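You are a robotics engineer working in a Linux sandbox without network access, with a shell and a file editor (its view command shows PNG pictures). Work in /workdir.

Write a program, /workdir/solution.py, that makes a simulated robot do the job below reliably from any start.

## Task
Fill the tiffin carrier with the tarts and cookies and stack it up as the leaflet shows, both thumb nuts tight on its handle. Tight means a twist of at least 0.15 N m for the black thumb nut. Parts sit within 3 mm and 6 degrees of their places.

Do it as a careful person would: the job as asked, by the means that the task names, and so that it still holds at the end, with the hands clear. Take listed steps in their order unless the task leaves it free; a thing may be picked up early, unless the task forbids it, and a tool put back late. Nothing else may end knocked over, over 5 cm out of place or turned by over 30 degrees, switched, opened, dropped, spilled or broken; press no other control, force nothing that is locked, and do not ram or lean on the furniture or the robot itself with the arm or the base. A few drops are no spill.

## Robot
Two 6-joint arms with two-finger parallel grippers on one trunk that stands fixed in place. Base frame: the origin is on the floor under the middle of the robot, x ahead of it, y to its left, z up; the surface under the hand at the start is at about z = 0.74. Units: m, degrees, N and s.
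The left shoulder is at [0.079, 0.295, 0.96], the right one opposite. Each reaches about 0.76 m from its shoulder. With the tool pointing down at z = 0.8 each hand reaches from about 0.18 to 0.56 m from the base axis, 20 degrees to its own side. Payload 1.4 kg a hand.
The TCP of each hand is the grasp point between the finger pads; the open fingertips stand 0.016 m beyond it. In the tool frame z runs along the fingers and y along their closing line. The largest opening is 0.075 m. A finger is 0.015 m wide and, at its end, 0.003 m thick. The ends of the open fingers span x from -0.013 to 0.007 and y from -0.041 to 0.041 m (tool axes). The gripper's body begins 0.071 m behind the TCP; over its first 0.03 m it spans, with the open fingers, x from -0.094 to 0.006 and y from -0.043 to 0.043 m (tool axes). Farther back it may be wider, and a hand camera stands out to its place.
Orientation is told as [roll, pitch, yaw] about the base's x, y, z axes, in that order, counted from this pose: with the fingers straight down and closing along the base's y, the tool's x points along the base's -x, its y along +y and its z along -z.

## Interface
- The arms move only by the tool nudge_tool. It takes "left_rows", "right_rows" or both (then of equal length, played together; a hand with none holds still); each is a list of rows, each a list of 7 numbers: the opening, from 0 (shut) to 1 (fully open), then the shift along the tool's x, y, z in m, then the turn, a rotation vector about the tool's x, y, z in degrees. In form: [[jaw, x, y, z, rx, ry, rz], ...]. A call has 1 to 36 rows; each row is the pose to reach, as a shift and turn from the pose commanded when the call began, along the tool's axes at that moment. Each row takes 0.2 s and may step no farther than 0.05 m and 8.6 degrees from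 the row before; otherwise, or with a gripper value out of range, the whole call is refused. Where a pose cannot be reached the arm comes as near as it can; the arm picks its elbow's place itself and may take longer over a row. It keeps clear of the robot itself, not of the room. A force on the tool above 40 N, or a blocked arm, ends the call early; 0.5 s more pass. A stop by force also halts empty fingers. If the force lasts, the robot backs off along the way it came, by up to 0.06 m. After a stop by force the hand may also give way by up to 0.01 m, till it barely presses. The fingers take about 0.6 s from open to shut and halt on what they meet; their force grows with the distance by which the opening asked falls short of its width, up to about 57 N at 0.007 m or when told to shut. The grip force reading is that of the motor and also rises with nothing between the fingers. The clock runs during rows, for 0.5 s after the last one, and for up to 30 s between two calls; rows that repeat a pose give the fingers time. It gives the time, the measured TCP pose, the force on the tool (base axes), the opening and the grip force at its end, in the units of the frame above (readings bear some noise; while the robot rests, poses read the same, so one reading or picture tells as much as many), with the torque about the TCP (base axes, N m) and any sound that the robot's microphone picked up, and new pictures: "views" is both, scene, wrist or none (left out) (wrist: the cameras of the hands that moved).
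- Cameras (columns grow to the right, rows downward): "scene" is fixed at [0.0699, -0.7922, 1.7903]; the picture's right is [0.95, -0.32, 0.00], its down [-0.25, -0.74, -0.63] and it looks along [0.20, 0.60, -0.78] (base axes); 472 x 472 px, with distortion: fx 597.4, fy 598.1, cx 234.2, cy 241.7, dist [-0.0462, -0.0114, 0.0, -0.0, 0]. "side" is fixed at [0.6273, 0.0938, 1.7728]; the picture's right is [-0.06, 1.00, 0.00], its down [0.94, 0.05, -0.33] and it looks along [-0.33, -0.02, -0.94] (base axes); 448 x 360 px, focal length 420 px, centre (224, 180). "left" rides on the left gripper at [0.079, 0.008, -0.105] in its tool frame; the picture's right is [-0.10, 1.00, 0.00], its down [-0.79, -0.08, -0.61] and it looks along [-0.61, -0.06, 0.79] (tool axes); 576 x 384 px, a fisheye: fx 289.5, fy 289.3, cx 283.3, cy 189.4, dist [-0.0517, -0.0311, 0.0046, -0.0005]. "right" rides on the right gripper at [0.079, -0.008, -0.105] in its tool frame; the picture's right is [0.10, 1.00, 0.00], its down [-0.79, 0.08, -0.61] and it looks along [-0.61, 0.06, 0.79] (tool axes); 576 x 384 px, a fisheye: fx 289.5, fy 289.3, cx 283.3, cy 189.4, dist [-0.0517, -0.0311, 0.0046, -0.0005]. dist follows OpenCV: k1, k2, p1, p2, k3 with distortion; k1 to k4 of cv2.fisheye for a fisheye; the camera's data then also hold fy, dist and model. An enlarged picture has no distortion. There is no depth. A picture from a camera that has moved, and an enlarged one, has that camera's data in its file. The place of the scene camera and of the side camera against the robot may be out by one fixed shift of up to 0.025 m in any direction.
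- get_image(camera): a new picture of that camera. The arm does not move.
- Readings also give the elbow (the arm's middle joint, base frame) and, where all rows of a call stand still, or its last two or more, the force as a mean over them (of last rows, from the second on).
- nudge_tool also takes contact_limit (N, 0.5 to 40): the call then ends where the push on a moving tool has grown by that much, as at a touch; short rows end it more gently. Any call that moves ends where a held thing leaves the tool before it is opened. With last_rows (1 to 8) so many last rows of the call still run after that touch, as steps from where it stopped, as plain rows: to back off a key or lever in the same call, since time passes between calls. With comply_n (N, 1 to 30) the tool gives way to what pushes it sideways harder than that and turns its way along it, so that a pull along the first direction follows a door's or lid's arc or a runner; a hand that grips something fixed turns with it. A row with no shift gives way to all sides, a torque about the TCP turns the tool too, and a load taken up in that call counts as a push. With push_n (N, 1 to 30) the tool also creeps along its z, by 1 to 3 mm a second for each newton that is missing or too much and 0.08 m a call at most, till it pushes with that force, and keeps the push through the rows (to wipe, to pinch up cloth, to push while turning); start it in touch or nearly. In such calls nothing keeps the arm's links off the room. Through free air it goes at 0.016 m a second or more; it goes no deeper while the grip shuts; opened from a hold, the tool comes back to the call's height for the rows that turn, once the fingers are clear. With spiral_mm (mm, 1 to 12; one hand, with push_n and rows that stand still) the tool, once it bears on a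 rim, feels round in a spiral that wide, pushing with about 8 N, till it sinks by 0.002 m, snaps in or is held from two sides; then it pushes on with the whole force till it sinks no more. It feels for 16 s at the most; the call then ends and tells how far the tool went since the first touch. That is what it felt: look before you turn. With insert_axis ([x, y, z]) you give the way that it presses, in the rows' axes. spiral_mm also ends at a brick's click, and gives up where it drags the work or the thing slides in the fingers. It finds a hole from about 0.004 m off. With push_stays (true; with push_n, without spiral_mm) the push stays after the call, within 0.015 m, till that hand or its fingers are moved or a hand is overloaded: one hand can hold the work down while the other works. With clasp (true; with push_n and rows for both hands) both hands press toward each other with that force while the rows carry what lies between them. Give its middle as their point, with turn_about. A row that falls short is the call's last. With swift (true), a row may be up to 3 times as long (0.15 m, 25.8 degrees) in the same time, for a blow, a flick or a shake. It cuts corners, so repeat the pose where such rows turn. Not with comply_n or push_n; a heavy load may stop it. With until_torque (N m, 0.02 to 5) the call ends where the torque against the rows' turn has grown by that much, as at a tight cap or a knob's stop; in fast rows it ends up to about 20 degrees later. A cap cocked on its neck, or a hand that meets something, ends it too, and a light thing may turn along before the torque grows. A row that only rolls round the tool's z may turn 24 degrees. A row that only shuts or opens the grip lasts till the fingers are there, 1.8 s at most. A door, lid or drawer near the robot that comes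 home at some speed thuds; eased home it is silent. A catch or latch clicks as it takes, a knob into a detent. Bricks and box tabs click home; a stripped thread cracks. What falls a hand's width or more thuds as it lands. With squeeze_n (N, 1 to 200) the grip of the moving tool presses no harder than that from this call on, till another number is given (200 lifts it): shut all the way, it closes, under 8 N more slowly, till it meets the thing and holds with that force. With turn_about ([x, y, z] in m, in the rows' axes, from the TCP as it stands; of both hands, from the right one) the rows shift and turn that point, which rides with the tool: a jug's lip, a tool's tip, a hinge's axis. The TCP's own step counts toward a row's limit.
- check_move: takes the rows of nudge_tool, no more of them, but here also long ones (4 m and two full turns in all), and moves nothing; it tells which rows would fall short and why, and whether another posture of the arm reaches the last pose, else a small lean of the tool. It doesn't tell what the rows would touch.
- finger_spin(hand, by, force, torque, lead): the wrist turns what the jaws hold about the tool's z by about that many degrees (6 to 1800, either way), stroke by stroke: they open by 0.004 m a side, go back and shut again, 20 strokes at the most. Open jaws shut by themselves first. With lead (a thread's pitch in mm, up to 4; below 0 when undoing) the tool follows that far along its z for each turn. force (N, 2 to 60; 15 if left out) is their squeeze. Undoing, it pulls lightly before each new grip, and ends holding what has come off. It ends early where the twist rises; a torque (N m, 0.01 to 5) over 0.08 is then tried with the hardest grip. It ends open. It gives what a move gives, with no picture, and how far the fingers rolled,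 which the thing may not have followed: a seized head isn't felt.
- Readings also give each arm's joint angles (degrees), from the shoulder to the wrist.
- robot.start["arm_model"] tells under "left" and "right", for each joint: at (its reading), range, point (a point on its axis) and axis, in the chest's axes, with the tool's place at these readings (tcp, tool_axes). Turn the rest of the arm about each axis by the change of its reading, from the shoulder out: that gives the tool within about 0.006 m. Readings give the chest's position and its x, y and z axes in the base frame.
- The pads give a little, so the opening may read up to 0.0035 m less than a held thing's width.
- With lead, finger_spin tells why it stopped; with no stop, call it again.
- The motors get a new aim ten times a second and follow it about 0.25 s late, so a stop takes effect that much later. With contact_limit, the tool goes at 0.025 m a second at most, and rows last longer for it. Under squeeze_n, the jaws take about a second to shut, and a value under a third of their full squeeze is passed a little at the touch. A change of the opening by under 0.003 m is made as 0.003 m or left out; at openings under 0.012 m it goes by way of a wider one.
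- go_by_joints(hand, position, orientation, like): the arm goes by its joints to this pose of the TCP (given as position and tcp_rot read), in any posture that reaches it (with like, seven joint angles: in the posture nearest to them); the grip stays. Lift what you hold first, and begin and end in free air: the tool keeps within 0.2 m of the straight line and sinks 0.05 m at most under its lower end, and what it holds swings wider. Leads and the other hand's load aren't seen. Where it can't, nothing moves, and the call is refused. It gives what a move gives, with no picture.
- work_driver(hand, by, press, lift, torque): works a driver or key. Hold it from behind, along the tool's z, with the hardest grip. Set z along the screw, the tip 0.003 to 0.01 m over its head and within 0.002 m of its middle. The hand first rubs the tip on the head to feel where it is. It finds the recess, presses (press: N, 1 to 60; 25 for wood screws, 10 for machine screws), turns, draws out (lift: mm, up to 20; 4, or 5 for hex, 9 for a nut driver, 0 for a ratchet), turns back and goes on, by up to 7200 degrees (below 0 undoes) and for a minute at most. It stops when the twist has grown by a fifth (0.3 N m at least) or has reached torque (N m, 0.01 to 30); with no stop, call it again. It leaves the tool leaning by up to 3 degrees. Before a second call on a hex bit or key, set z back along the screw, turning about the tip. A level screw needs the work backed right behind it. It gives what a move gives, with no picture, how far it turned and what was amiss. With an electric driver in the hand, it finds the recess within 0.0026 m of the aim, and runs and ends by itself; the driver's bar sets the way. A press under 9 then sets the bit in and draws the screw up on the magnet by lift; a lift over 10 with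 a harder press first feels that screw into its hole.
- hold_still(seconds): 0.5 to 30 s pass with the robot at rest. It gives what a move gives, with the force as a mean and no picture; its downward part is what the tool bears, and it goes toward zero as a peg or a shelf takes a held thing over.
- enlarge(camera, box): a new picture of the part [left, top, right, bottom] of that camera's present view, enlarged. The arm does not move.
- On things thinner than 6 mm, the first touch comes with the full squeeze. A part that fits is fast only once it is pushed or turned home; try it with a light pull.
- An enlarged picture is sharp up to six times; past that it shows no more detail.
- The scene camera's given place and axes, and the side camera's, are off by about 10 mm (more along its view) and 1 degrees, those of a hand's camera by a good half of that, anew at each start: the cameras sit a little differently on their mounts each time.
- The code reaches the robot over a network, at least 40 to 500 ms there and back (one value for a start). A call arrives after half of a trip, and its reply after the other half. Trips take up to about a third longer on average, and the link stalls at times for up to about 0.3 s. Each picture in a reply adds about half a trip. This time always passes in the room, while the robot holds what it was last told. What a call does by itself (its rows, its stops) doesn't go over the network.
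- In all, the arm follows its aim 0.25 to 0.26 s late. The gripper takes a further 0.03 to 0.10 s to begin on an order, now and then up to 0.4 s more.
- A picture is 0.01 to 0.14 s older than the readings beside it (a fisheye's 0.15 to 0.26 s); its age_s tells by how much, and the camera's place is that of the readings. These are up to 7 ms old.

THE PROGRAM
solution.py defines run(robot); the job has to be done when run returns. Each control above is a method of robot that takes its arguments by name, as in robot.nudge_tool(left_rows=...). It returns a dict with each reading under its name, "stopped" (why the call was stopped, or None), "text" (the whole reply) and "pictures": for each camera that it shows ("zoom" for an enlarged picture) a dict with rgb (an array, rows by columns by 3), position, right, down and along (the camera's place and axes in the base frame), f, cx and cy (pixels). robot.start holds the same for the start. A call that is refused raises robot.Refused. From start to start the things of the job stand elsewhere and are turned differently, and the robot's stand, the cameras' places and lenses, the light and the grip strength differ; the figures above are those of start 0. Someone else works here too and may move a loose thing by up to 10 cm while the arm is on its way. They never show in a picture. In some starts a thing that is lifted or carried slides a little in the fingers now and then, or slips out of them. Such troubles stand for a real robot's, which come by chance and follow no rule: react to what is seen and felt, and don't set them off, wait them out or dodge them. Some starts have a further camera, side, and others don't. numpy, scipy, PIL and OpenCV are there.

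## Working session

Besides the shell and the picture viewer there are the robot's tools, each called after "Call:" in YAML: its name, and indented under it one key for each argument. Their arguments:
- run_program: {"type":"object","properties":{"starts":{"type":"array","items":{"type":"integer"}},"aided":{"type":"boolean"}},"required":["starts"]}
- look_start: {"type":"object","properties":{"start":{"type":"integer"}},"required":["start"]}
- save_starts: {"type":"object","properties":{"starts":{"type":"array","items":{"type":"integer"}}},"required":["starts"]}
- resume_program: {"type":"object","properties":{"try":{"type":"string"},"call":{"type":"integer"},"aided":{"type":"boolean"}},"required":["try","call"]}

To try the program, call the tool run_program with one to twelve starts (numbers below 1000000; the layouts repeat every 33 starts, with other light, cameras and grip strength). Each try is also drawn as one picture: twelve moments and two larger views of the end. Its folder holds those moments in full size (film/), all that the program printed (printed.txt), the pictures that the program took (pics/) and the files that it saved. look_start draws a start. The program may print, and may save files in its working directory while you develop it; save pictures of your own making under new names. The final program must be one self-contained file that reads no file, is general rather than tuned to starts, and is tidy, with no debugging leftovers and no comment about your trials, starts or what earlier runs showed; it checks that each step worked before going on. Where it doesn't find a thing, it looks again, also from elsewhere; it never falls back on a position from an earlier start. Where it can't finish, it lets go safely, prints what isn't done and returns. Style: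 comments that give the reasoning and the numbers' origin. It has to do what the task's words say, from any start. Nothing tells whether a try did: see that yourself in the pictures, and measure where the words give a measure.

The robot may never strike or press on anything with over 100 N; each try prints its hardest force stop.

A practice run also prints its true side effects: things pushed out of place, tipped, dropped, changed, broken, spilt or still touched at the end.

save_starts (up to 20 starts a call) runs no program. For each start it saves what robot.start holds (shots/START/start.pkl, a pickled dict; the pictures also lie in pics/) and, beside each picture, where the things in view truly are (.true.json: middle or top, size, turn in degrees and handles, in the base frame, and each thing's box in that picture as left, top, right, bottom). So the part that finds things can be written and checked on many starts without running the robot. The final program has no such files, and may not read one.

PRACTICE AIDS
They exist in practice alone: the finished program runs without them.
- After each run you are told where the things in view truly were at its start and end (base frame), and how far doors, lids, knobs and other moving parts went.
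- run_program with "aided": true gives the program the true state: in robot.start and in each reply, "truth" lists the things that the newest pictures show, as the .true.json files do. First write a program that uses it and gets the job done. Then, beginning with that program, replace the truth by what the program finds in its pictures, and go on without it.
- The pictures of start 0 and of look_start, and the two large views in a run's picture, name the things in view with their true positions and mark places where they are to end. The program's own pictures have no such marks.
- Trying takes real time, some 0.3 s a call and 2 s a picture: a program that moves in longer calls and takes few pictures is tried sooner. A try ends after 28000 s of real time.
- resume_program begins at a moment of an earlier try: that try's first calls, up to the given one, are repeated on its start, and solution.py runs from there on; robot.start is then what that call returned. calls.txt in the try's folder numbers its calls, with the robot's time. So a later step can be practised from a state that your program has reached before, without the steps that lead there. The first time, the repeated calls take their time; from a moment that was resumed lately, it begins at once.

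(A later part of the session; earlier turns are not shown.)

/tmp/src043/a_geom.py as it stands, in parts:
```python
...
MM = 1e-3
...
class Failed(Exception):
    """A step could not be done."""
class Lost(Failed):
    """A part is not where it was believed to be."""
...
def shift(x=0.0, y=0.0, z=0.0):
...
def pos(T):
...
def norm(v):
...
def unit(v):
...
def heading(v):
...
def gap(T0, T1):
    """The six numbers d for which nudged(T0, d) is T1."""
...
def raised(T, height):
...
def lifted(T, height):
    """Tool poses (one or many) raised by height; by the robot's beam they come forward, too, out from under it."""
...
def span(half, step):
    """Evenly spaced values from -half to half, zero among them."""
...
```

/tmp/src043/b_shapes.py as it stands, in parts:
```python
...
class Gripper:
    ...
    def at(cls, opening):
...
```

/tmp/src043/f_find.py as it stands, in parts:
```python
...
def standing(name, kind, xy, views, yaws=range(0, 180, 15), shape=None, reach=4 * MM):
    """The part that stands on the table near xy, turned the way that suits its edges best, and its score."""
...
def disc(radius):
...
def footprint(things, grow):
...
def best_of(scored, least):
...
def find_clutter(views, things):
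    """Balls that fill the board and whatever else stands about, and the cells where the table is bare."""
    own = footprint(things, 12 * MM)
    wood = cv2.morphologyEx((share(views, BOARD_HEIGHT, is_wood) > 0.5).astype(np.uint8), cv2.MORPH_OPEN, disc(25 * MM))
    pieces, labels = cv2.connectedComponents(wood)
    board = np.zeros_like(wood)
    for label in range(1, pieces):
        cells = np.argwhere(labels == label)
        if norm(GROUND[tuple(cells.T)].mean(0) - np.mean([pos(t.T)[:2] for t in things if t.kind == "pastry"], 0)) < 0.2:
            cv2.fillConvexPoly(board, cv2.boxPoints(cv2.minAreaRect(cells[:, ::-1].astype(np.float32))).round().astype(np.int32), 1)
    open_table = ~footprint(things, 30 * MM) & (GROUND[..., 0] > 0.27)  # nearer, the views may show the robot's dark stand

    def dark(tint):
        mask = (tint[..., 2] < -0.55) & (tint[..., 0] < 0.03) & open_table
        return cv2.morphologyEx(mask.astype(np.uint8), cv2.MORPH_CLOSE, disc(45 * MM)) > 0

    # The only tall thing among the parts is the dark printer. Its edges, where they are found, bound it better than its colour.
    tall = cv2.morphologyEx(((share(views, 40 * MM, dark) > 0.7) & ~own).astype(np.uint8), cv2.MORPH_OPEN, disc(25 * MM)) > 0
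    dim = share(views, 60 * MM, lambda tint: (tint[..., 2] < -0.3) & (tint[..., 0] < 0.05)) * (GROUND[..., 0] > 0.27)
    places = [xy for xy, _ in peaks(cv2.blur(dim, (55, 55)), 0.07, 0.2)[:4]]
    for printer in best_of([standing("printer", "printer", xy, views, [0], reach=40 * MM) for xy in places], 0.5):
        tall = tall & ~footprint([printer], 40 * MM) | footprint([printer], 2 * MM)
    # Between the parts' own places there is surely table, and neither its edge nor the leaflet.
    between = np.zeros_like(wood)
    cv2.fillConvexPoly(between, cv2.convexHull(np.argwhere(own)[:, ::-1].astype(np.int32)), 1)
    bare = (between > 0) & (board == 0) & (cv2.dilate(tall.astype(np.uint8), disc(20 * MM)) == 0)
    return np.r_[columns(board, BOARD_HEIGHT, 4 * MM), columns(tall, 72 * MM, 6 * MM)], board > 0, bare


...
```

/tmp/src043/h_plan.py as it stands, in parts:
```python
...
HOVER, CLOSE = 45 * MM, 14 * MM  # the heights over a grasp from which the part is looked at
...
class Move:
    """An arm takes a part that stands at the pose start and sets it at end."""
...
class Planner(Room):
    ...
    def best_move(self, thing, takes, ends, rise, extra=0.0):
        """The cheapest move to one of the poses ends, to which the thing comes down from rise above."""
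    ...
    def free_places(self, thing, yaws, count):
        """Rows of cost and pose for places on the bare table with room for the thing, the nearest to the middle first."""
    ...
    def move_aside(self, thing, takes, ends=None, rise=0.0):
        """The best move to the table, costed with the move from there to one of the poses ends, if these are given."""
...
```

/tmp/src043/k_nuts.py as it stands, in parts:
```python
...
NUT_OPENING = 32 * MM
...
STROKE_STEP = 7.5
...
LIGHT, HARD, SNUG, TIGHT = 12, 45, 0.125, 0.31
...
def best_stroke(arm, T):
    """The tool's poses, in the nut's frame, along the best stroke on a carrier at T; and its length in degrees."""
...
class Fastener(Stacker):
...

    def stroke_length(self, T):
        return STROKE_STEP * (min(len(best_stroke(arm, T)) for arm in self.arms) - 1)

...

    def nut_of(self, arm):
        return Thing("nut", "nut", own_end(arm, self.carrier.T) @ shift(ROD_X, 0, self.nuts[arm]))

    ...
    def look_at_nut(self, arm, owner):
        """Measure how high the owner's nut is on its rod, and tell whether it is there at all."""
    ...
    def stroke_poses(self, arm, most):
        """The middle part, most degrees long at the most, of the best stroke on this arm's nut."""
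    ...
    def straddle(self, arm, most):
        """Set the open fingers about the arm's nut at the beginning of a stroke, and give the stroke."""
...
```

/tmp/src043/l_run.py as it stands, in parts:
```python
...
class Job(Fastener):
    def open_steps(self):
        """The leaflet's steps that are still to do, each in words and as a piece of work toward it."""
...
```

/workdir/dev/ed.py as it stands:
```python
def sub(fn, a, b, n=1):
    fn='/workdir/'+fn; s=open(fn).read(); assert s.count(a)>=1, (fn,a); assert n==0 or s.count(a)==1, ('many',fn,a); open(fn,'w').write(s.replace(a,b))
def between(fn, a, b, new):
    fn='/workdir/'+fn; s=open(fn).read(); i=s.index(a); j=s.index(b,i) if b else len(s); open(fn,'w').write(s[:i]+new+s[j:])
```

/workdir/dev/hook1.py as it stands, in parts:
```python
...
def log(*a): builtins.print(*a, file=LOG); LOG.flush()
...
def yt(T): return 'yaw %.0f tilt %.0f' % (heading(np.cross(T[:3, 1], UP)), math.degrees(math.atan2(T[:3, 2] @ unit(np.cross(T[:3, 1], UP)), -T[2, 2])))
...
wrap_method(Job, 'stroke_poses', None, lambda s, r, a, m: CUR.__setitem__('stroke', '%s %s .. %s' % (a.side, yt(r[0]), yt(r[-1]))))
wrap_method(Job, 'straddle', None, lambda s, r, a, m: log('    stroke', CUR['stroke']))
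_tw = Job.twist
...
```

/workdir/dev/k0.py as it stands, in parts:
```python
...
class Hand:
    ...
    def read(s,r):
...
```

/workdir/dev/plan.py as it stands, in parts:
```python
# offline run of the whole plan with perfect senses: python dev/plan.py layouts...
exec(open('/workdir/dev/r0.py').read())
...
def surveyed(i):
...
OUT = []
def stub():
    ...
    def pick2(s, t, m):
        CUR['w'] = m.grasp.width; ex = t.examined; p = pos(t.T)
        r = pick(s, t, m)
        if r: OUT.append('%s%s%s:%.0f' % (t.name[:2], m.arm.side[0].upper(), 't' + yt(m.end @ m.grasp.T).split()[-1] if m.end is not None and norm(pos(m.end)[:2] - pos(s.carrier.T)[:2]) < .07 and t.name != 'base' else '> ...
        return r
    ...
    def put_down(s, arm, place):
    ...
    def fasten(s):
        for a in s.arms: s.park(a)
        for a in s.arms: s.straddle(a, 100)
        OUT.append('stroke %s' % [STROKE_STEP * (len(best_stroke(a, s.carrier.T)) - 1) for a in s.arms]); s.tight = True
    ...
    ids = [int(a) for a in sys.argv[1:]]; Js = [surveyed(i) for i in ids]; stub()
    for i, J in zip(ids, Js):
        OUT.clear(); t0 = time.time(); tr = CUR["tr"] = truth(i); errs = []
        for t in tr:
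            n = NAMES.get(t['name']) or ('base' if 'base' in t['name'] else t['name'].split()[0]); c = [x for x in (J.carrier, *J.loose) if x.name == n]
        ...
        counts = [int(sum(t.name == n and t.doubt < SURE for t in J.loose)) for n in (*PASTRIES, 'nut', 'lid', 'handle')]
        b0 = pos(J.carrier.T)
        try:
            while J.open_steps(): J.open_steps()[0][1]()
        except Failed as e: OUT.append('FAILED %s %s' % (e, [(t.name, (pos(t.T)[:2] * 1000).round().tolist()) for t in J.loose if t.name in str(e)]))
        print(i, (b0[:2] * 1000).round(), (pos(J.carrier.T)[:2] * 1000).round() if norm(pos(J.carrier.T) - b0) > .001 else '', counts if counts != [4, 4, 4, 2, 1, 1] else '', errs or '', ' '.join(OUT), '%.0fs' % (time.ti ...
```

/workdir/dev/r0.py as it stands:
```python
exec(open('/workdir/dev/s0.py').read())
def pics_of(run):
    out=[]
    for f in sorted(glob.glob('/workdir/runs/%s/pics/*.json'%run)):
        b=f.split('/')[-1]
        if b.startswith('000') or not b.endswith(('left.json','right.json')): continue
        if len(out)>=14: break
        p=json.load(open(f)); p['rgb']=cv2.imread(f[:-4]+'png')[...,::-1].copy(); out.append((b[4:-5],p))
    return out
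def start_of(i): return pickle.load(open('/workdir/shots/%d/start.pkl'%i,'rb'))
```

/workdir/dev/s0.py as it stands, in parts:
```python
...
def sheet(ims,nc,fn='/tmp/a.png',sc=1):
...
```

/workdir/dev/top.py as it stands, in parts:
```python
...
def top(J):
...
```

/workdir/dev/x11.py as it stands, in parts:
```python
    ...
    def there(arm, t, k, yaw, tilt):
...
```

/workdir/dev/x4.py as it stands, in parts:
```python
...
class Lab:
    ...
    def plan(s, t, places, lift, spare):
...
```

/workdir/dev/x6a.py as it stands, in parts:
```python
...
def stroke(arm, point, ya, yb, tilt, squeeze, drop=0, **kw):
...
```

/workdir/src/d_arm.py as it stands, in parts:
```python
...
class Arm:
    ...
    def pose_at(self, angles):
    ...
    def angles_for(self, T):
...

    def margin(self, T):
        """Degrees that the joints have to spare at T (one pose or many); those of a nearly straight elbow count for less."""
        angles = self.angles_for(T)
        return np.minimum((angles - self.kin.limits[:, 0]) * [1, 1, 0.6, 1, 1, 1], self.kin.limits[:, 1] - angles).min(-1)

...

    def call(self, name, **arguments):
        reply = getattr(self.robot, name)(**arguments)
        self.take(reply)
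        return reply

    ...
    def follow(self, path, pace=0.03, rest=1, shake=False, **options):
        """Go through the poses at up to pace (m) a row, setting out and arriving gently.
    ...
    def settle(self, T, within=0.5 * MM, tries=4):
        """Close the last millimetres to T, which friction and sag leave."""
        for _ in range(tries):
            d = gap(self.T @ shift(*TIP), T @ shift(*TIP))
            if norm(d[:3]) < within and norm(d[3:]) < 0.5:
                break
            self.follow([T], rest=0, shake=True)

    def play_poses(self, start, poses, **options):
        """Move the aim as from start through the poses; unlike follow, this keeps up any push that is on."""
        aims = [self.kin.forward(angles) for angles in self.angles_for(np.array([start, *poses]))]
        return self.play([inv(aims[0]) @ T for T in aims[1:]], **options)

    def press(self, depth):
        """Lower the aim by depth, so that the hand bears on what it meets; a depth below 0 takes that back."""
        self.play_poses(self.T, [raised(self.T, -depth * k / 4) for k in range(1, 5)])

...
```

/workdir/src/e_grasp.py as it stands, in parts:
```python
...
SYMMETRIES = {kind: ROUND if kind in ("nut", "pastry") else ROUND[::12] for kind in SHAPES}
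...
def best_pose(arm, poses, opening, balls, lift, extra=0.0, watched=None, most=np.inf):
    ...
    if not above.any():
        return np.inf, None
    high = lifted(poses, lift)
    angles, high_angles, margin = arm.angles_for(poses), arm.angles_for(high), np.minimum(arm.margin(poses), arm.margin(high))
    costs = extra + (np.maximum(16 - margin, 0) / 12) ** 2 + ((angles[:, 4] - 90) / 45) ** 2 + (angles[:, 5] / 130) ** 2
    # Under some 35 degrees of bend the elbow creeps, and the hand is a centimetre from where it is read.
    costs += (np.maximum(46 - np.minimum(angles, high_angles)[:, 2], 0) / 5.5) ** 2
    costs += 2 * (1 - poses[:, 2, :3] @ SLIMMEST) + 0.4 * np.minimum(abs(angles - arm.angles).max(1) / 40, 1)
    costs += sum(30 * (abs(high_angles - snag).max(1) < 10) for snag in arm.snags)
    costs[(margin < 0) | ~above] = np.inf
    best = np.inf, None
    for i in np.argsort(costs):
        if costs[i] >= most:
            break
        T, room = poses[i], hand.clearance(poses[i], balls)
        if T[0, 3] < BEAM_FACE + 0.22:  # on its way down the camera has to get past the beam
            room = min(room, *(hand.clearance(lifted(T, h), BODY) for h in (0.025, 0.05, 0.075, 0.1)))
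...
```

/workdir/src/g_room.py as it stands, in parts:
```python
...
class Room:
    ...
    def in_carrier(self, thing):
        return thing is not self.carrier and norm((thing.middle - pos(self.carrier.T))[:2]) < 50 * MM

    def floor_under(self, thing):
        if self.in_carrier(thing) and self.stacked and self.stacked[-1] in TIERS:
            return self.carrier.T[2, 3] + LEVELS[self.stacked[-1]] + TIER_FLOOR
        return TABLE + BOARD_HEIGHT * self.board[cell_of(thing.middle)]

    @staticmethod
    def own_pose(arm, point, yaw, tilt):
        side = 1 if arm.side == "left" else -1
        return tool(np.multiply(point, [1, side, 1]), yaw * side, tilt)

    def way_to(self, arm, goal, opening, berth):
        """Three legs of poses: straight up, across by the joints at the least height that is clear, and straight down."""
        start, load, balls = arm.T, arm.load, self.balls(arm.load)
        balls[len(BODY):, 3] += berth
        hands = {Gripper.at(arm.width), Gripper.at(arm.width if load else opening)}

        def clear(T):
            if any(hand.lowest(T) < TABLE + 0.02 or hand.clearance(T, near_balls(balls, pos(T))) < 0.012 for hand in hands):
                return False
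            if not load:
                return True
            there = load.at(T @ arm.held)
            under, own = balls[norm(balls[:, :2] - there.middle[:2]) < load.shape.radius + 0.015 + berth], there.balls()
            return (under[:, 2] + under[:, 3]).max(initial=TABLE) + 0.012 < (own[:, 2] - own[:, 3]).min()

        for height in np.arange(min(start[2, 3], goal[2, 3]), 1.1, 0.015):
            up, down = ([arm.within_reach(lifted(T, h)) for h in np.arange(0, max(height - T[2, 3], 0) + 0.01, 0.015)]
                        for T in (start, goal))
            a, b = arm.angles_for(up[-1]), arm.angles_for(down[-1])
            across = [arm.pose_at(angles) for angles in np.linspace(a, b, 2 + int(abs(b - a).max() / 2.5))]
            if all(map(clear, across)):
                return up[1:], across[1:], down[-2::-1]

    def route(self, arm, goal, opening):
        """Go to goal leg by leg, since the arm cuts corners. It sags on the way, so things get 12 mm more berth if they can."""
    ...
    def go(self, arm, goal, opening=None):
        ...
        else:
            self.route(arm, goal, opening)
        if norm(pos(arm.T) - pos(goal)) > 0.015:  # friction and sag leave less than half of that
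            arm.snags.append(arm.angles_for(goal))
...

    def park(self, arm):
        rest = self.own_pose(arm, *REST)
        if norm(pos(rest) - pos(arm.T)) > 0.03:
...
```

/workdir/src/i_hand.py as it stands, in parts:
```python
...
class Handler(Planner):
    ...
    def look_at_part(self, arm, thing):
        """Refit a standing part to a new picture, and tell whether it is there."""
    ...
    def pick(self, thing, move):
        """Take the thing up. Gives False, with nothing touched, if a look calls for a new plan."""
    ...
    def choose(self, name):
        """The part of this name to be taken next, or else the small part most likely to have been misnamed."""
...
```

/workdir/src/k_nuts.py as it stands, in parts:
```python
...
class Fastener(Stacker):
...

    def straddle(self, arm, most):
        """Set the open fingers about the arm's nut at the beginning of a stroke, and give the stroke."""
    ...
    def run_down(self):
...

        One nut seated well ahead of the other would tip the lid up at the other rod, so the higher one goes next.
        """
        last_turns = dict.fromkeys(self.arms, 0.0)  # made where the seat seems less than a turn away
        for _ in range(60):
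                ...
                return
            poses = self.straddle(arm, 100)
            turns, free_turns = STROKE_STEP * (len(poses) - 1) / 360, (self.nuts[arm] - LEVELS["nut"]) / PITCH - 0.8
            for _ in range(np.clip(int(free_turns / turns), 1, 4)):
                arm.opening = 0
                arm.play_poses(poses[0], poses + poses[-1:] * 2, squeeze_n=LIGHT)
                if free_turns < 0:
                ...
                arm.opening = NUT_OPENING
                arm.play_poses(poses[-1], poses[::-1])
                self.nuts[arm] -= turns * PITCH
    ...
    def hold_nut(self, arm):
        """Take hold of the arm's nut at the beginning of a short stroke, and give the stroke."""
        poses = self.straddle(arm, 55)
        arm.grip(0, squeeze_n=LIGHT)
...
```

```bash
cd /workdir; cat > /tmp/e2.py <<'EOF'
exec(open('/workdir/dev/ed.py').read())
between('src/d_arm.py', "    def margin(self, T):", "    def call(self", '''    def spare(self, T):
        """Degrees that each joint has to spare at T (one pose or many); those of a nearly straight elbow count for less."""
        angles = self.angles_for(T)
        return np.minimum((angles - self.kin.limits[:, 0]) * [1, 1, 0.6, 1, 1, 1], self.kin.limits[:, 1] - angles)

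    def margin(self, T):
        return self.spare(T).min(-1)

    def within_reach(self, T, margin=8.0):
        """T, moved to or from the waist as far as shoulder and elbow need for this margin, and turned as far as the wrist does."""
        out = unit((pos(T) - self.kin.waist) * [1, 1, 0])
        poses = np.array([shift(*out * d) @ T for d in sorted(span(0.15, 0.005), key=abs)])
        angles = self.angles_for(poses[np.minimum(self.spare(poses)[:, 1:3].min(1), margin).argmax()])
        return self.pose_at(np.clip(angles, *(self.kin.limits + [margin, -margin]).T))

''')
sub('src/d_arm.py', '''            self.follow([T], rest=0, shake=True)

''', '''            self.follow([T], rest=0, shake=True)
            self.confirm(T, 9 * MM)

    def confirm(self, T, within):
        """Make sure that the hand has got to T; going on against what stopped it would only press harder."""
        if norm(pos(self.T) - pos(T)) > within:
            self.snags.append(self.angles_for(T))
            raise Failed("the %s hand fell short of its goal" % self.side)

''')
between('src/g_room.py', "        if norm(pos(arm.T) - pos(goal)) > 0.015:", "\n    def park", '''        arm.confirm(goal, 0.02)
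''')
sub('src/g_room.py', '''            up, down = ([arm.within_reach(lifted(T, h)) for h in np.arange(0, max(height - T[2, 3], 0) + 0.01, 0.015)]
                        for T in (start, goal))''', '''            up, down = ([arm.within_reach(lifted(T, h), min(arm.margin(T) + h / 0.01, 8))
                         for h in np.arange(0, max(height - T[2, 3], 0) + 0.01, 0.015)] for T in (start, goal))''')
sub('src/e_grasp.py', "costs += sum(30 * (abs(high_angles - snag).max(1) < 10) for snag in arm.snags)",
    "costs += sum(30 * (np.minimum(abs(angles - snag), abs(high_angles - snag)).max(1) < 8) for snag in arm.snags)")
between('src/f_find.py', '''    for printer in best_of([standing("printer"''', "    # Between the parts' own places", '''    printer = best_of([standing("printer", "printer", xy, views, [0], reach=40 * MM) for xy in places], 0.42)
    if printer:
        tall = tall & ~footprint(printer, 40 * MM) | footprint(printer, 2 * MM)
    else:
        tall = (cv2.dilate(tall.astype(np.uint8), disc(40 * MM)) > 0) & ~own
''')
between('src/k_nuts.py', "    def straddle(self, arm, most):", "    @staticmethod\n    def twist", '''    def straddle(self, arm, most, part):
        """Set the open fingers about the arm's nut, this part of the way along a stroke, and give the stroke."""
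        def entry():
            poses = self.stroke_poses(arm, most)
            return poses[int(part * len(poses))]

        d = gap(arm.T, entry())
        if norm(d[:3]) > 8 * MM or norm(d[3:]) > 12:
            self.route(arm, raised(entry(), 25 * MM), NUT_OPENING)
            self.look_at_nut(arm, arm)
            arm.follow([entry()], pace=0.008, rest=0, shake=True)
        if not self.look_at_nut(arm, arm):
            raise Failed("the nut is not to be seen on its rod")
        arm.follow([entry()], pace=0.008, rest=0, shake=True)
        arm.settle(entry(), within=0.8 * MM, tries=2)
        return self.stroke_poses(arm, most)

''')
sub('src/k_nuts.py', '''        One nut seated well ahead of the other would tip the lid up at the other rod, so the higher one goes next.
''', '''        One nut seated well ahead of the other would tip the lid up at the other rod, so the higher one goes next.
        A hand waits halfway along its stroke; at the end nearer the robot it would be in the other arm's way.
''')
sub('src/k_nuts.py', '''            poses = self.straddle(arm, 100)
''', '''            poses = self.straddle(arm, 100, 0.5)
            half = len(poses) // 2
''')
sub('src/k_nuts.py', '''                arm.opening = 0
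                arm.play_poses(poses[0], poses + poses[-1:] * 2, squeeze_n=LIGHT)''', '''                arm.play_poses(poses[half], poses[half - 1::-1])
                arm.opening = 0
                arm.play_poses(poses[0], poses + poses[-1:] * 2, squeeze_n=LIGHT)''')
sub('src/k_nuts.py', "                arm.play_poses(poses[-1], poses[::-1])", "                arm.play_poses(poses[-1], poses[:half - 1:-1])")
sub('src/k_nuts.py', "poses = self.straddle(arm, 55)", "poses = self.straddle(arm, 55, 0)")
sub('dev/hook1.py', "lambda s, r, a, m: log('    stroke'", "lambda s, r, a, *m: log('    stroke'")
sub('dev/plan.py', "s.straddle(a, 100)", "s.straddle(a, 100, .5)")
sub('dev/plan.py', "    for i, J in zip(ids, Js):\n", "    for i, J in zip(ids, Js):\n        for a in J.arms: a.snags = []\n")
sub('dev/plan.py', "'t' + yt(m.end @ m.grasp.T).split()[-1] if", "'t' + yt(m.end @ m.grasp.T).split()[-1] + 'e%.0f' % m.arm.angles_for(raised(m.end @ m.grasp.T, .03))[2] if")
EOF
python /tmp/e2.py; export OMP_NUM_THREADS=1; (timeout 560 python dev/plan.py 3 12 17 21 26 > /tmp/p1.txt 2>&1 & timeout 560 python dev/plan.py 27 31 2 8 1 > /tmp/p2.txt 2>&1; wait); cat /tmp/p1.txt /tmp/p2.txt
```

```text
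3 [586. -12.] [580.   0.] [2, 4, 4, 2, 1, 1]  baL>:6 grLt47e71:5 piRt26e48:14 piR>:16 piLt26e62:11 piRt42e54:23 piR>:19 piLt32e37:18 yeRt37e56:2 chLt26e59:7 chRt26e49:9 chLt37e45:12 chRt42e51:19 piLt47e79:10 caRt42e43:17 caRt26e43:16 caR>:9 caLt26e54:7 caLt37e45:14 liLt37e46:2 haLt42e50:2 nuLt26e39:3 nuRt32e49:5 stroke [82.5, 75.0] 44s
12 [609.  92.] [572.  96.]   baL>:8 grLt37e87:3 piLt20e61:10 piLt26e47:11 piR>:12 piLt26e67:11 piLt-0e40:15 yeLt26e65:2 chLt26e77:7 chR>:8 chLt20e52:7 chLt32e54:11 chLt32e45:14 piLt26e61:1 caLt42e72:15 caRt32e42:16 caLt20e61:6 caR>:10 caLt32e47:10 liLt32e53:1 haL>:2 haLt32e52:1 nuLt20e42:2 nuLt-35e39:8 stroke [90.0, 82.5] 43s
17 [539. -47.]    grLt40e74:9 piRt26e45:10 piR>:36(707,-90 yaw 25 tilt 50) piRt20e62:10 piRt26e79:11 piRt-0e44:20 yeRt26e66:1 chRt26e54:9 chRt20e68:6 chRt26e40:10 chRt32e44:14 piLt52e89:10 caRt20e63:6 caRt20e44:7 caR>:8 caRt32e54:7 caRt26e56:17 liLt47e56:2 haRt32e52:1 nuR>:43(711,-36 yaw 35 tilt 55) nuRt20e49:2 nuLt26e38:4 stroke [90.0, 97.5] 45s
21 [526.  69.]    grLt20e65:4 piLt32e61:14 piRt26e61:11 piLt20e70:10 piRt32e47:13 yeLt20e62:1 chLt20e74:6 chRt20e46:7 chRt37e55:13 chR>:9 chLt26e51:8 piLt20e57:1 caLt26e45:5 caLt20e71:6 caLt20e57:6 caLt26e52:9 liLt26e52:1 haLt32e62:1 nuRt37e75:10 nuLt20e56:1 stroke [97.5, 105.0] 30s
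26 [562. 106.] [524.  96.] [4, 3, 4, 2, 1, 1]  baL>:5 grLt26e67:4 piLt20e40:9 piLt20e74:12 piRt26e49:15 piLt26e50:15 yeLt20e66:1 chLt20e78:7 chLt20e67:7 chR>:9 chLt26e56:8 chR>:12 chLt26e46:10 piLt20e62:1 caLt32e66:7 caRt32e57:14 caRt42e44:15 caR>:7 caLt20e74:6 liLt26e56:1 haLt26e53:2 nuLt20e46:1 nuLt-30e51:4 stroke [97.5, 90.0] 47s
27 [532. 139.]    grLt20e76:4 piLt20e45:8 piLt20e80:10 piLt20e45:14 piLt20e80:17 yeLt20e73:2 chLt32e72:10 chLt20e82:6 chLt20e76:6 chL>:12 chLt26e52:8 piLt40e75:8 caR>:6 caLt26e55:5 caR>:6 caLt26e46:5 caLt32e88:12 FAILED no hand can bring the cashew to its place [('cashew', [706.0, 11.0])] 43s
31 [501. -19.] [436.  16.]   baL>:1 grLt10e77:3 piRt20e67:8 piRt-0e47:11 piLt20e78:7 piRt10e73:10 yeRt10e61:1 chRt-0e49:9 chRt20e89:7 chRt26e76:8 chRt26e56:9 piLt10e69:1 caRt26e71:4 caRt26e50:5 caLt26e61:7 caRt20e47:7 liLt10e58:1 haRt26e65:1 nuLt0e56:1 nuLt20e56:1 stroke [105.0, 105.0] 40s
2 [516.  82.]  [3, 4, 4, 2, 1, 1]  grLt20e69:4 piRt26e53:11 piR>:11 piLt26e58:10 piLt10e50:12 piLt32e62:15 yeLt20e66:1 chLt20e77:6 chRt37e47:12 chR>:8 chLt20e66:7 chR>:9 chLt26e54:8 piLt42e55:8 caLt26e50:5 caLt20e73:6 caRt42e57:15 caRt26e52:9 liLt26e55:1 haLt32e66:1 nuR>:3 nuLt20e58:2 nuRt26e47:2 stroke [97.5, 105.0] 42s
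8 [538.  44.]  [4, 3, 4, 2, 1, 1]  grLt32e71:4 piRt26e58:11 piRt37e54:17 piRt26e41:15 piR>:16 piLt26e52:10 yeRt37e62:2 chR>:20 chLt20e72:7 chLt20e56:7 chLt26e48:9 chRt37e47:14 piLt42e56:8 caLt20e68:6 caLt20e51:6 caRt37e42:12 caLt26e42:7 liLt26e50:1 haRt42e46:2 nuLt20e55:1 nuRt26e44:2 stroke [105.0, 90.0] 46s
1 [414. 101.]    grLt0e84:2 piLt20e96:7 piRt32e74:11 piRt20e50:8 piRt10e53:11 yeLt10e95:1 chRt26e57:6 chRt20e69:6 chLt-10e67:13 chLt26e102:9 piLt10e89:1 caLt26e99:5 caRt26e49:5 caLt0e91:7 caLt20e84:8 liLt10e81:1 haLt20e89:1 nuLt10e67:1 nuLt-35e83:4 stroke [105.0, 105.0] 37s
```

```bash
cd /workdir; cat > /tmp/t2.py <<'EOF'
exec(open('/workdir/dev/top.py').read())
ims=[]
for i in range(33):
    im=top(surveyed(i))[:, 60:]; im=cv2.resize(im,None,fx=.6,fy=.6,interpolation=cv2.INTER_AREA); cv2.putText(im,str(i),(4,16),0,.6,(255,255,0),2); ims.append(im)
sheet(ims,5)
EOF
OMP_NUM_THREADS=1 python /tmp/t2.py
```

```text
(no output)
```

View /tmp/a.png

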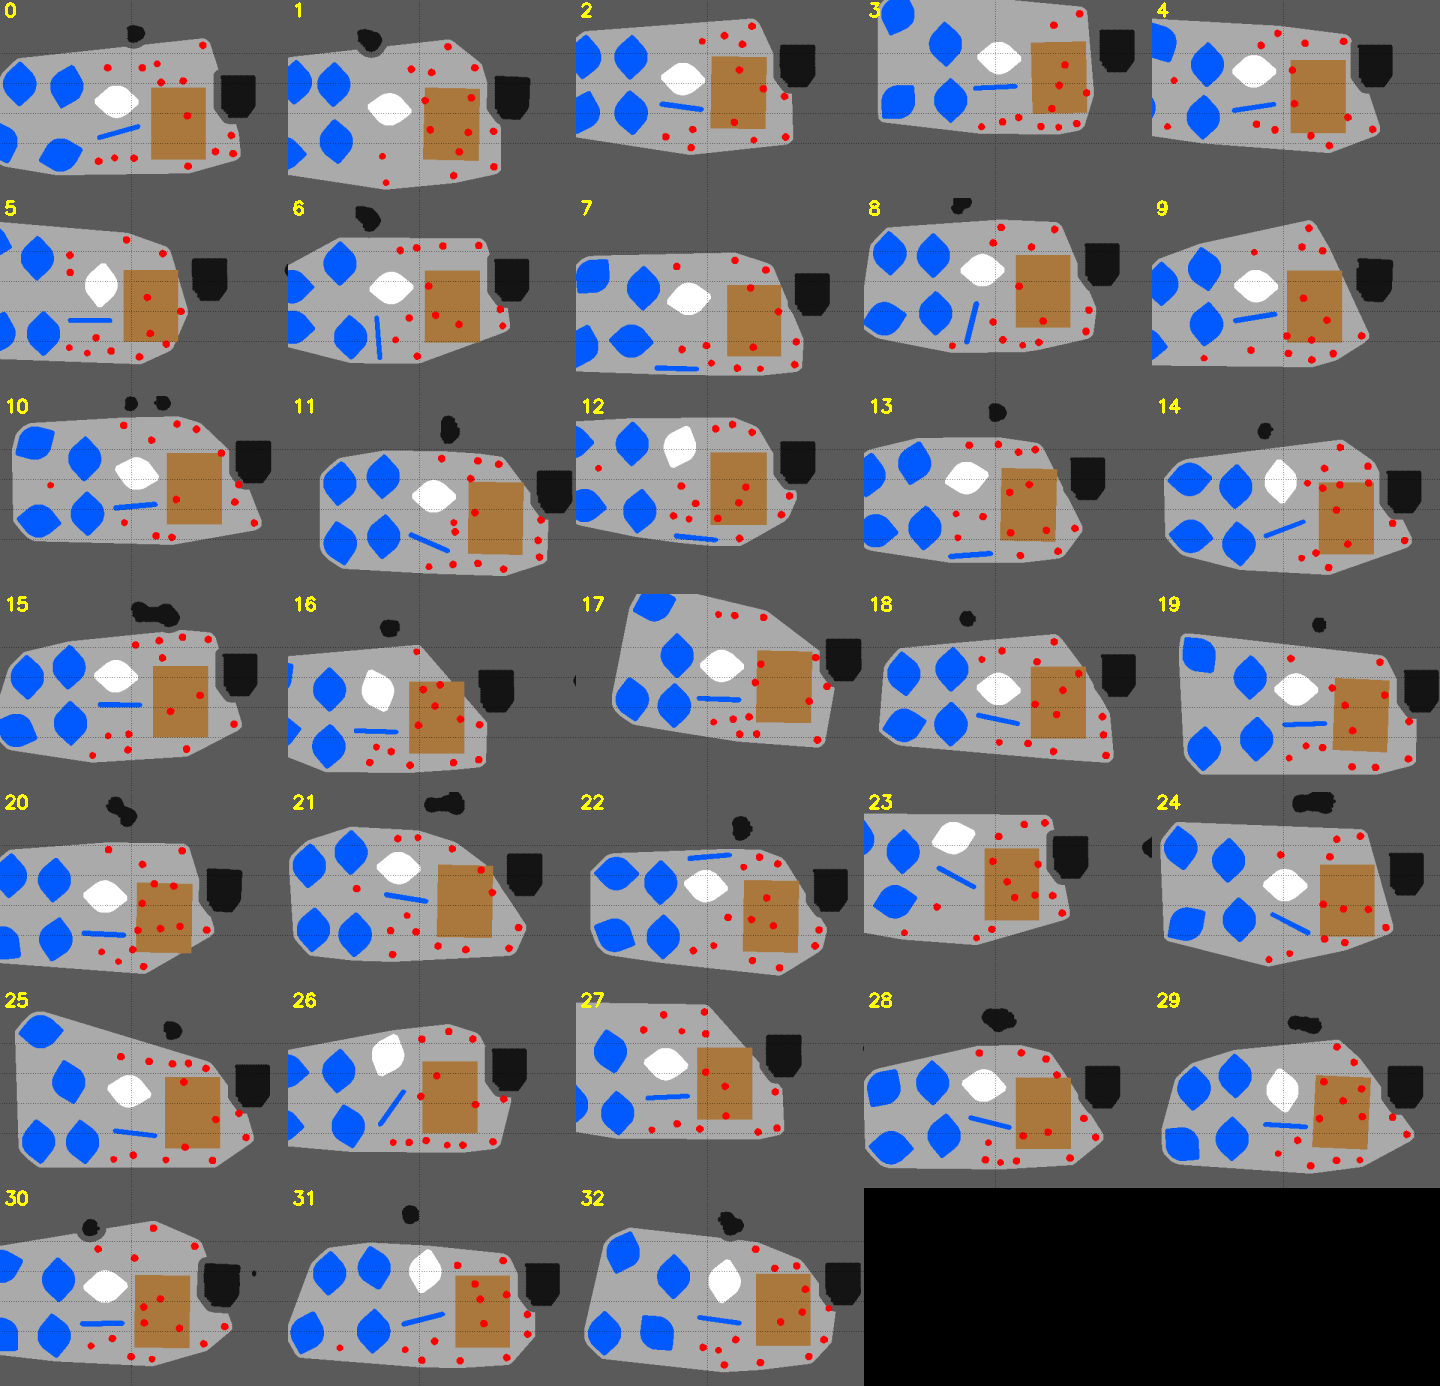

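```bash
cd /workdir; cat > /tmp/e3.py <<'EOF'
exec(open('/workdir/dev/ed.py').read())
between('src/k_nuts.py', "    def stroke_length(self, T):", "    def nut_of(self", '''    def awkwardness(self, T):
        """How hard the work is on a base at T: it grows with the reach of the farther arm, and as the nuts' strokes get short."""
        reach = max(norm((pos(T) - arm.kin.waist)[:2]) for arm in self.arms)
        stroke = STROKE_STEP * (min(len(best_stroke(arm, T)) for arm in self.arms) - 1)
        return (max(reach - 0.47, 0) / 0.03) ** 2 + (max(80 - stroke, 0) / 10) ** 2

    def move_to_seat(self, ignored=()):
        """The move of the base that makes up best for its trouble, were the ignored things not there."""
        base, loose = self.carrier, self.loose
        self.loose = [t for t in loose if t not in ignored]
        takes, best = self.takes(base, base.T), Move(self.awkwardness(base.T) - 3)
        for cost, place in self.free_places(base, {90 + d: (d / 15) ** 2 for d in span(30, 5)}, 12):
            move = self.best_move(base, takes, place @ SYMMETRIES["base"], HOVER)
            move.cost = self.awkwardness(place) + 0.3 * (move.cost + cost)
            best = min(best, move, key=lambda m: m.cost)
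        self.loose = loose
        return best

    def seat_base(self):
        """Far off, the hands would work flat and at full stretch, and they can't turn a nut that lies behind the handle.

        So such a base is first set nearer and crosswise. If the handle lies there, that is moved out of the way.
        """
        handle = self.choose("handle")
        move, better = self.move_to_seat(), self.move_to_seat([handle])
        if better.arm and better.cost < move.cost - 3:
            self.loose.append(self.carrier.at(better.end))
            aside = self.move_aside(handle, self.takes(handle, handle.T))
            self.loose.pop()
            if aside.cost < 15:
                self.pick(handle, aside)
                self.put_down(aside.arm, aside.end)
                move = self.move_to_seat()
        if move.arm:
            self.pick(self.carrier, move)
            self.put_down(move.arm, move.end)
            if not self.look_at_part(move.arm, self.carrier):
                raise Lost("the base is not where it was set down")
        self.seated = True

''')
sub('dev/plan.py', "        try:\n            while J.open_steps(): J.open_steps()[0][1]()", "        try:\n            while J.open_steps() and not (os.environ.get('SEAT') and J.seated): J.open_steps()[0][1]()\n            OUT.append('aw %.0f->%.0f yaw %.0f' % (J.awkwardness(T0), J.awkwardness(J.carrier.T), heading(J.carrier.T[:3, 0]) % 180))")
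sub('dev/plan.py', "        b0 = pos(J.carrier.T)\n", "        b0, T0 = pos(J.carrier.T), J.carrier.T\n")
EOF
python /tmp/e3.py; export OMP_NUM_THREADS=1 SEAT=1; (timeout 560 python dev/plan.py $(seq 0 16) > /tmp/p1.txt 2>&1 & timeout 560 python dev/plan.py $(seq 17 32) > /tmp/p2.txt 2>&1; wait); cat /tmp/p1.txt /tmp/p2.txt | sed -E 's/\[[0-9], [0-9], [0-9], [0-9], [0-9], [0-9]\]//'
```

```text
0 [440.  50.]    aw 2->2 yaw 89 2s
1 [414. 101.]    aw 5->5 yaw 84 2s
2 [516.  82.] [404. 112.]   haL>:4 baL>:7 aw 17->5 yaw 75 2s
3 [586. -12.] [468.  -8.]   haL>:3 baL>:2 aw 22->2 yaw 90 3s
4 [541.  99.] [460.  80.]   haL>:2 baL>:8 aw 27->7 yaw 90 2s
5 [488. 101.] [412. 128.]   haL>:2 baL>:9 aw 68->8 yaw 90 3s
6 [479.  95.] [460.  88.]   baL>:9 aw 12->8 yaw 90 2s
7 [442.  63.] [396.  40.]   baL>:0 aw 4->0 yaw 90 1s
8 [538.  44.] [460.  40.]   haR>:1 baL>:4 aw 16->3 yaw 90 3s
9 [486.  91.] [468.  72.]   baL>:10 aw 13->8 yaw 65 2s
10 [520. -18.] [452.  -8.]   haR>:2 baR>:1 aw 9->1 yaw 90 3s
11 [444. -48.]    aw 3->3 yaw 89 2s
12 [609.  92.] [572.  96.]   baL>:37(609,92 yaw 24 tilt 26) aw 123->35 yaw 90 1s
13 [506.  97.] [452.  80.]   baL>:8 aw 18->6 yaw 70 1s
14 [494.  10.] [436.   8.]   baL>:1 aw 47->0 yaw 90 2s
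15 [505.  52.] [404.  48.]   haL>:8 baL>:1 aw 10->0 yaw 105 3s
16 [457. 139.] [372. 136.]   haR>:2 baL>:6 aw 35->5 yaw 90 3s
17 [539. -47.] [436. -32.]   haL>:5 baR>:3 aw 17->1 yaw 115 3s
18 [462. -10.]    aw 2->2 yaw 86 2s
19 [460. -42.]    aw 4->4 yaw 89 2s
20 [430.  88.]    aw 5->5 yaw 87 2s
21 [526.  69.] [452.  32.]   haR>:2 baL>:3 aw 17->2 yaw 70 2s
22 [465.   6.]    aw 2->2 yaw 83 2s
23 [626. 140.] [348. 128.]   baL>:4 aw 80->2 yaw 90 1s
24 [468.  -5.]    aw 2->2 yaw 88 2s
25 [441.   8.]    aw 0->0 yaw 80 2s
26 [562. 106.] [356.  88.]   haL>:2 baL>:2 aw 87->0 yaw 95 2s
27 [532. 139.] [420. 128.]   haL>:4 baL>:11 aw 34->9 yaw 65 3s
28 [460.  39.]    aw 3->3 yaw 82 2s
29 [445.   4.] [428.   8.]   baL>:0 aw 25->0 yaw 90 2s
30 [450.  87.]    aw 7->7 yaw 93 2s
31 [501. -19.] [436.  16.]   baL>:1 aw 39->0 yaw 90 2s
32 [468. -56.] [428.  -8.]   baR>:1 aw 31->0 yaw 105 2s
```

```bash
cd /workdir; python - <<'EOF'
exec(open('/workdir/dev/ed.py').read())
sub('src/k_nuts.py', "Move(self.awkwardness(base.T) - 3)", "Move(self.awkwardness(base.T) - 4)")
sub('src/k_nuts.py', "0.3 * (move.cost + cost)", "0.4 * (move.cost + cost)")
EOF
export OMP_NUM_THREADS=1; (python dev/plan.py $(seq 0 16) > /tmp/p1.txt 2>&1 & python dev/plan.py $(seq 17 32) > /tmp/p2.txt 2>&1; wait); cat /tmp/p1.txt /tmp/p2.txt | sed -E 's/\[[0-9], [0-9], [0-9], [0-9], [0-9], [0-9]\]//'
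```

```text
Still running in the background as job /tmp/bash_jobs.1000/df2241436ff7 (pid 18398).
```

```bash
cat /tmp/bash_jobs.1000/df2241436ff7/stdout | sed -E 's/ yaw [0-9]+ [0-9]+s$//; s/stroke //' | awk '{o=""; for(i=1;i<=NF;i++){ t=$i; if (t ~ /^(pi|ch|ca|nu|gr|ye|li|ha)[LR]t/) { split(t,a,":"); if (a[2]+0 < 13) continue }; o=o" "t}; print o}'
```

```text
 0 [440. 50.] [105.0, 105.0] aw 2->2
 1 [414. 101.] chLt-10e67:13 [105.0, 105.0] aw 5->5
 2 [516. 82.] [404. 112.] haL>:4 baL>:7 chR>:8 caLt-20e65:17 caRt-10e42:14 caRt42e82:15 nuR>:2 [105.0, 105.0] aw 17->5
 3 [586. -12.] [468. -8.] haL>:3 baL>:3 piR>:13 piRt26e64:13 caRt42e92:16 [105.0, 105.0] aw 22->2
 4 [541. 99.] [460. 80.] haL>:2 baL>:8 piRt32e59:13 piL>:11 piLt32e118:14 [105.0, 105.0] aw 27->7
 5 [488. 101.] [412. 128.] haL>:2 baL>:9 caLt37e121:13 [105.0, 105.0] aw 68->8
 6 [479. 95.] piRt26e65:13 piRt26e50:20 caLt32e96:13 caLt26e104:13 [105.0, 105.0] aw 12->12
 7 [442. 63.] [105.0, 105.0] aw 4->4
 8 [538. 44.] [460. 40.] haR>:1 baL>:4 piRt32e55:15 piR>:15 chL>:8 chRt26e55:19 [105.0, 105.0] aw 16->3
 9 [486. 91.] piR>:9 caRt32e42:17 [105.0, 105.0] aw 13->13
 10 [520. -18.] [452. -8.] haR>:2 baR>:1 piL>:10 piR>:9 piRt10e69:13 chRt37e89:16 caR>:6 caRt37e51:14 [105.0, 105.0] aw 9->1
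 11 [444. -48.] [105.0, 105.0] aw 3->3
 12 [609. 92.] [572. 96.] baL>:38(609,92 yaw 24 tilt 26) piR>:12 piLt-0e40:15 chR>:8 chLt32e45:14 caLt42e72:15 caRt32e42:16 caR>:10 haL>:2 [90.0, 82.5] aw 123->35
 13 [506. 97.] [452. 80.] baL>:8 chLt37e99:15 [105.0, 105.0] aw 18->6
 14 [494. 10.] [436. 8.] baL>:1 [105.0, 105.0] aw 47->0
 15 [505. 52.] [404. 48.] haL>:8 baL>:2 piLt32e112:15 piRt32e59:13 [105.0, 105.0] aw 10->0
 16 [457. 139.] [372. 136.] haR>:2 baL>:7 [105.0, 105.0] aw 35->5
 17 [539. -47.] [460. -16.] haL>:5 baL>:3 piR>:18 piR>:13 caR>:6 nuR>:30(711,-36 yaw 20 tilt 55) [97.5, 105.0] aw 17->2
 18 [462. -10.] [105.0, 105.0] aw 2->2
 19 [460. -42.] piRt32e65:14 caLt37e78:17 [105.0, 105.0] aw 4->4
 20 [430. 88.] [105.0, 105.0] aw 5->5
 21 [526. 69.] [452. 32.] haR>:2 baL>:4 piLt32e57:15 [97.5, 105.0] aw 17->2
 22 [465. 6.] chR>:10 [105.0, 105.0] aw 2->2
 23 [626. 140.] [348. 128.] baL>:5 piR>:9 piR>:20 chR>:9 [105.0, 105.0] aw 80->2
 24 [468. -5.] [105.0, 105.0] aw 2->2
 25 [441. 8.] [105.0, 105.0] aw 0->0
 26 [562. 106.] [356. 88.] haL>:2 baL>:2 chRt37e57:13 caRt32e104:14 [105.0, 105.0] aw 87->0
 27 [532. 139.] [420. 136.] haL>:4 baL>:12 chL>:9 caRt42e69:15 FAILED no hand can bring the cashew to its place [('cashew', [706.0, 11.0])] 36s
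 28 [460. 39.] [105.0, 105.0] aw 3->3
 29 [445. 4.] [428. 8.] baL>:1 piLt-10e56:16 [105.0, 105.0] aw 25->0
 30 [450. 87.] piRt32e63:17 [105.0, 105.0] aw 7->7
 31 [501. -19.] [436. 16.] baL>:1 [105.0, 105.0] aw 39->0
 32 [468. -56.] [428. -8.] baR>:1 chR>:9 [105.0, 105.0] aw 31->0
```

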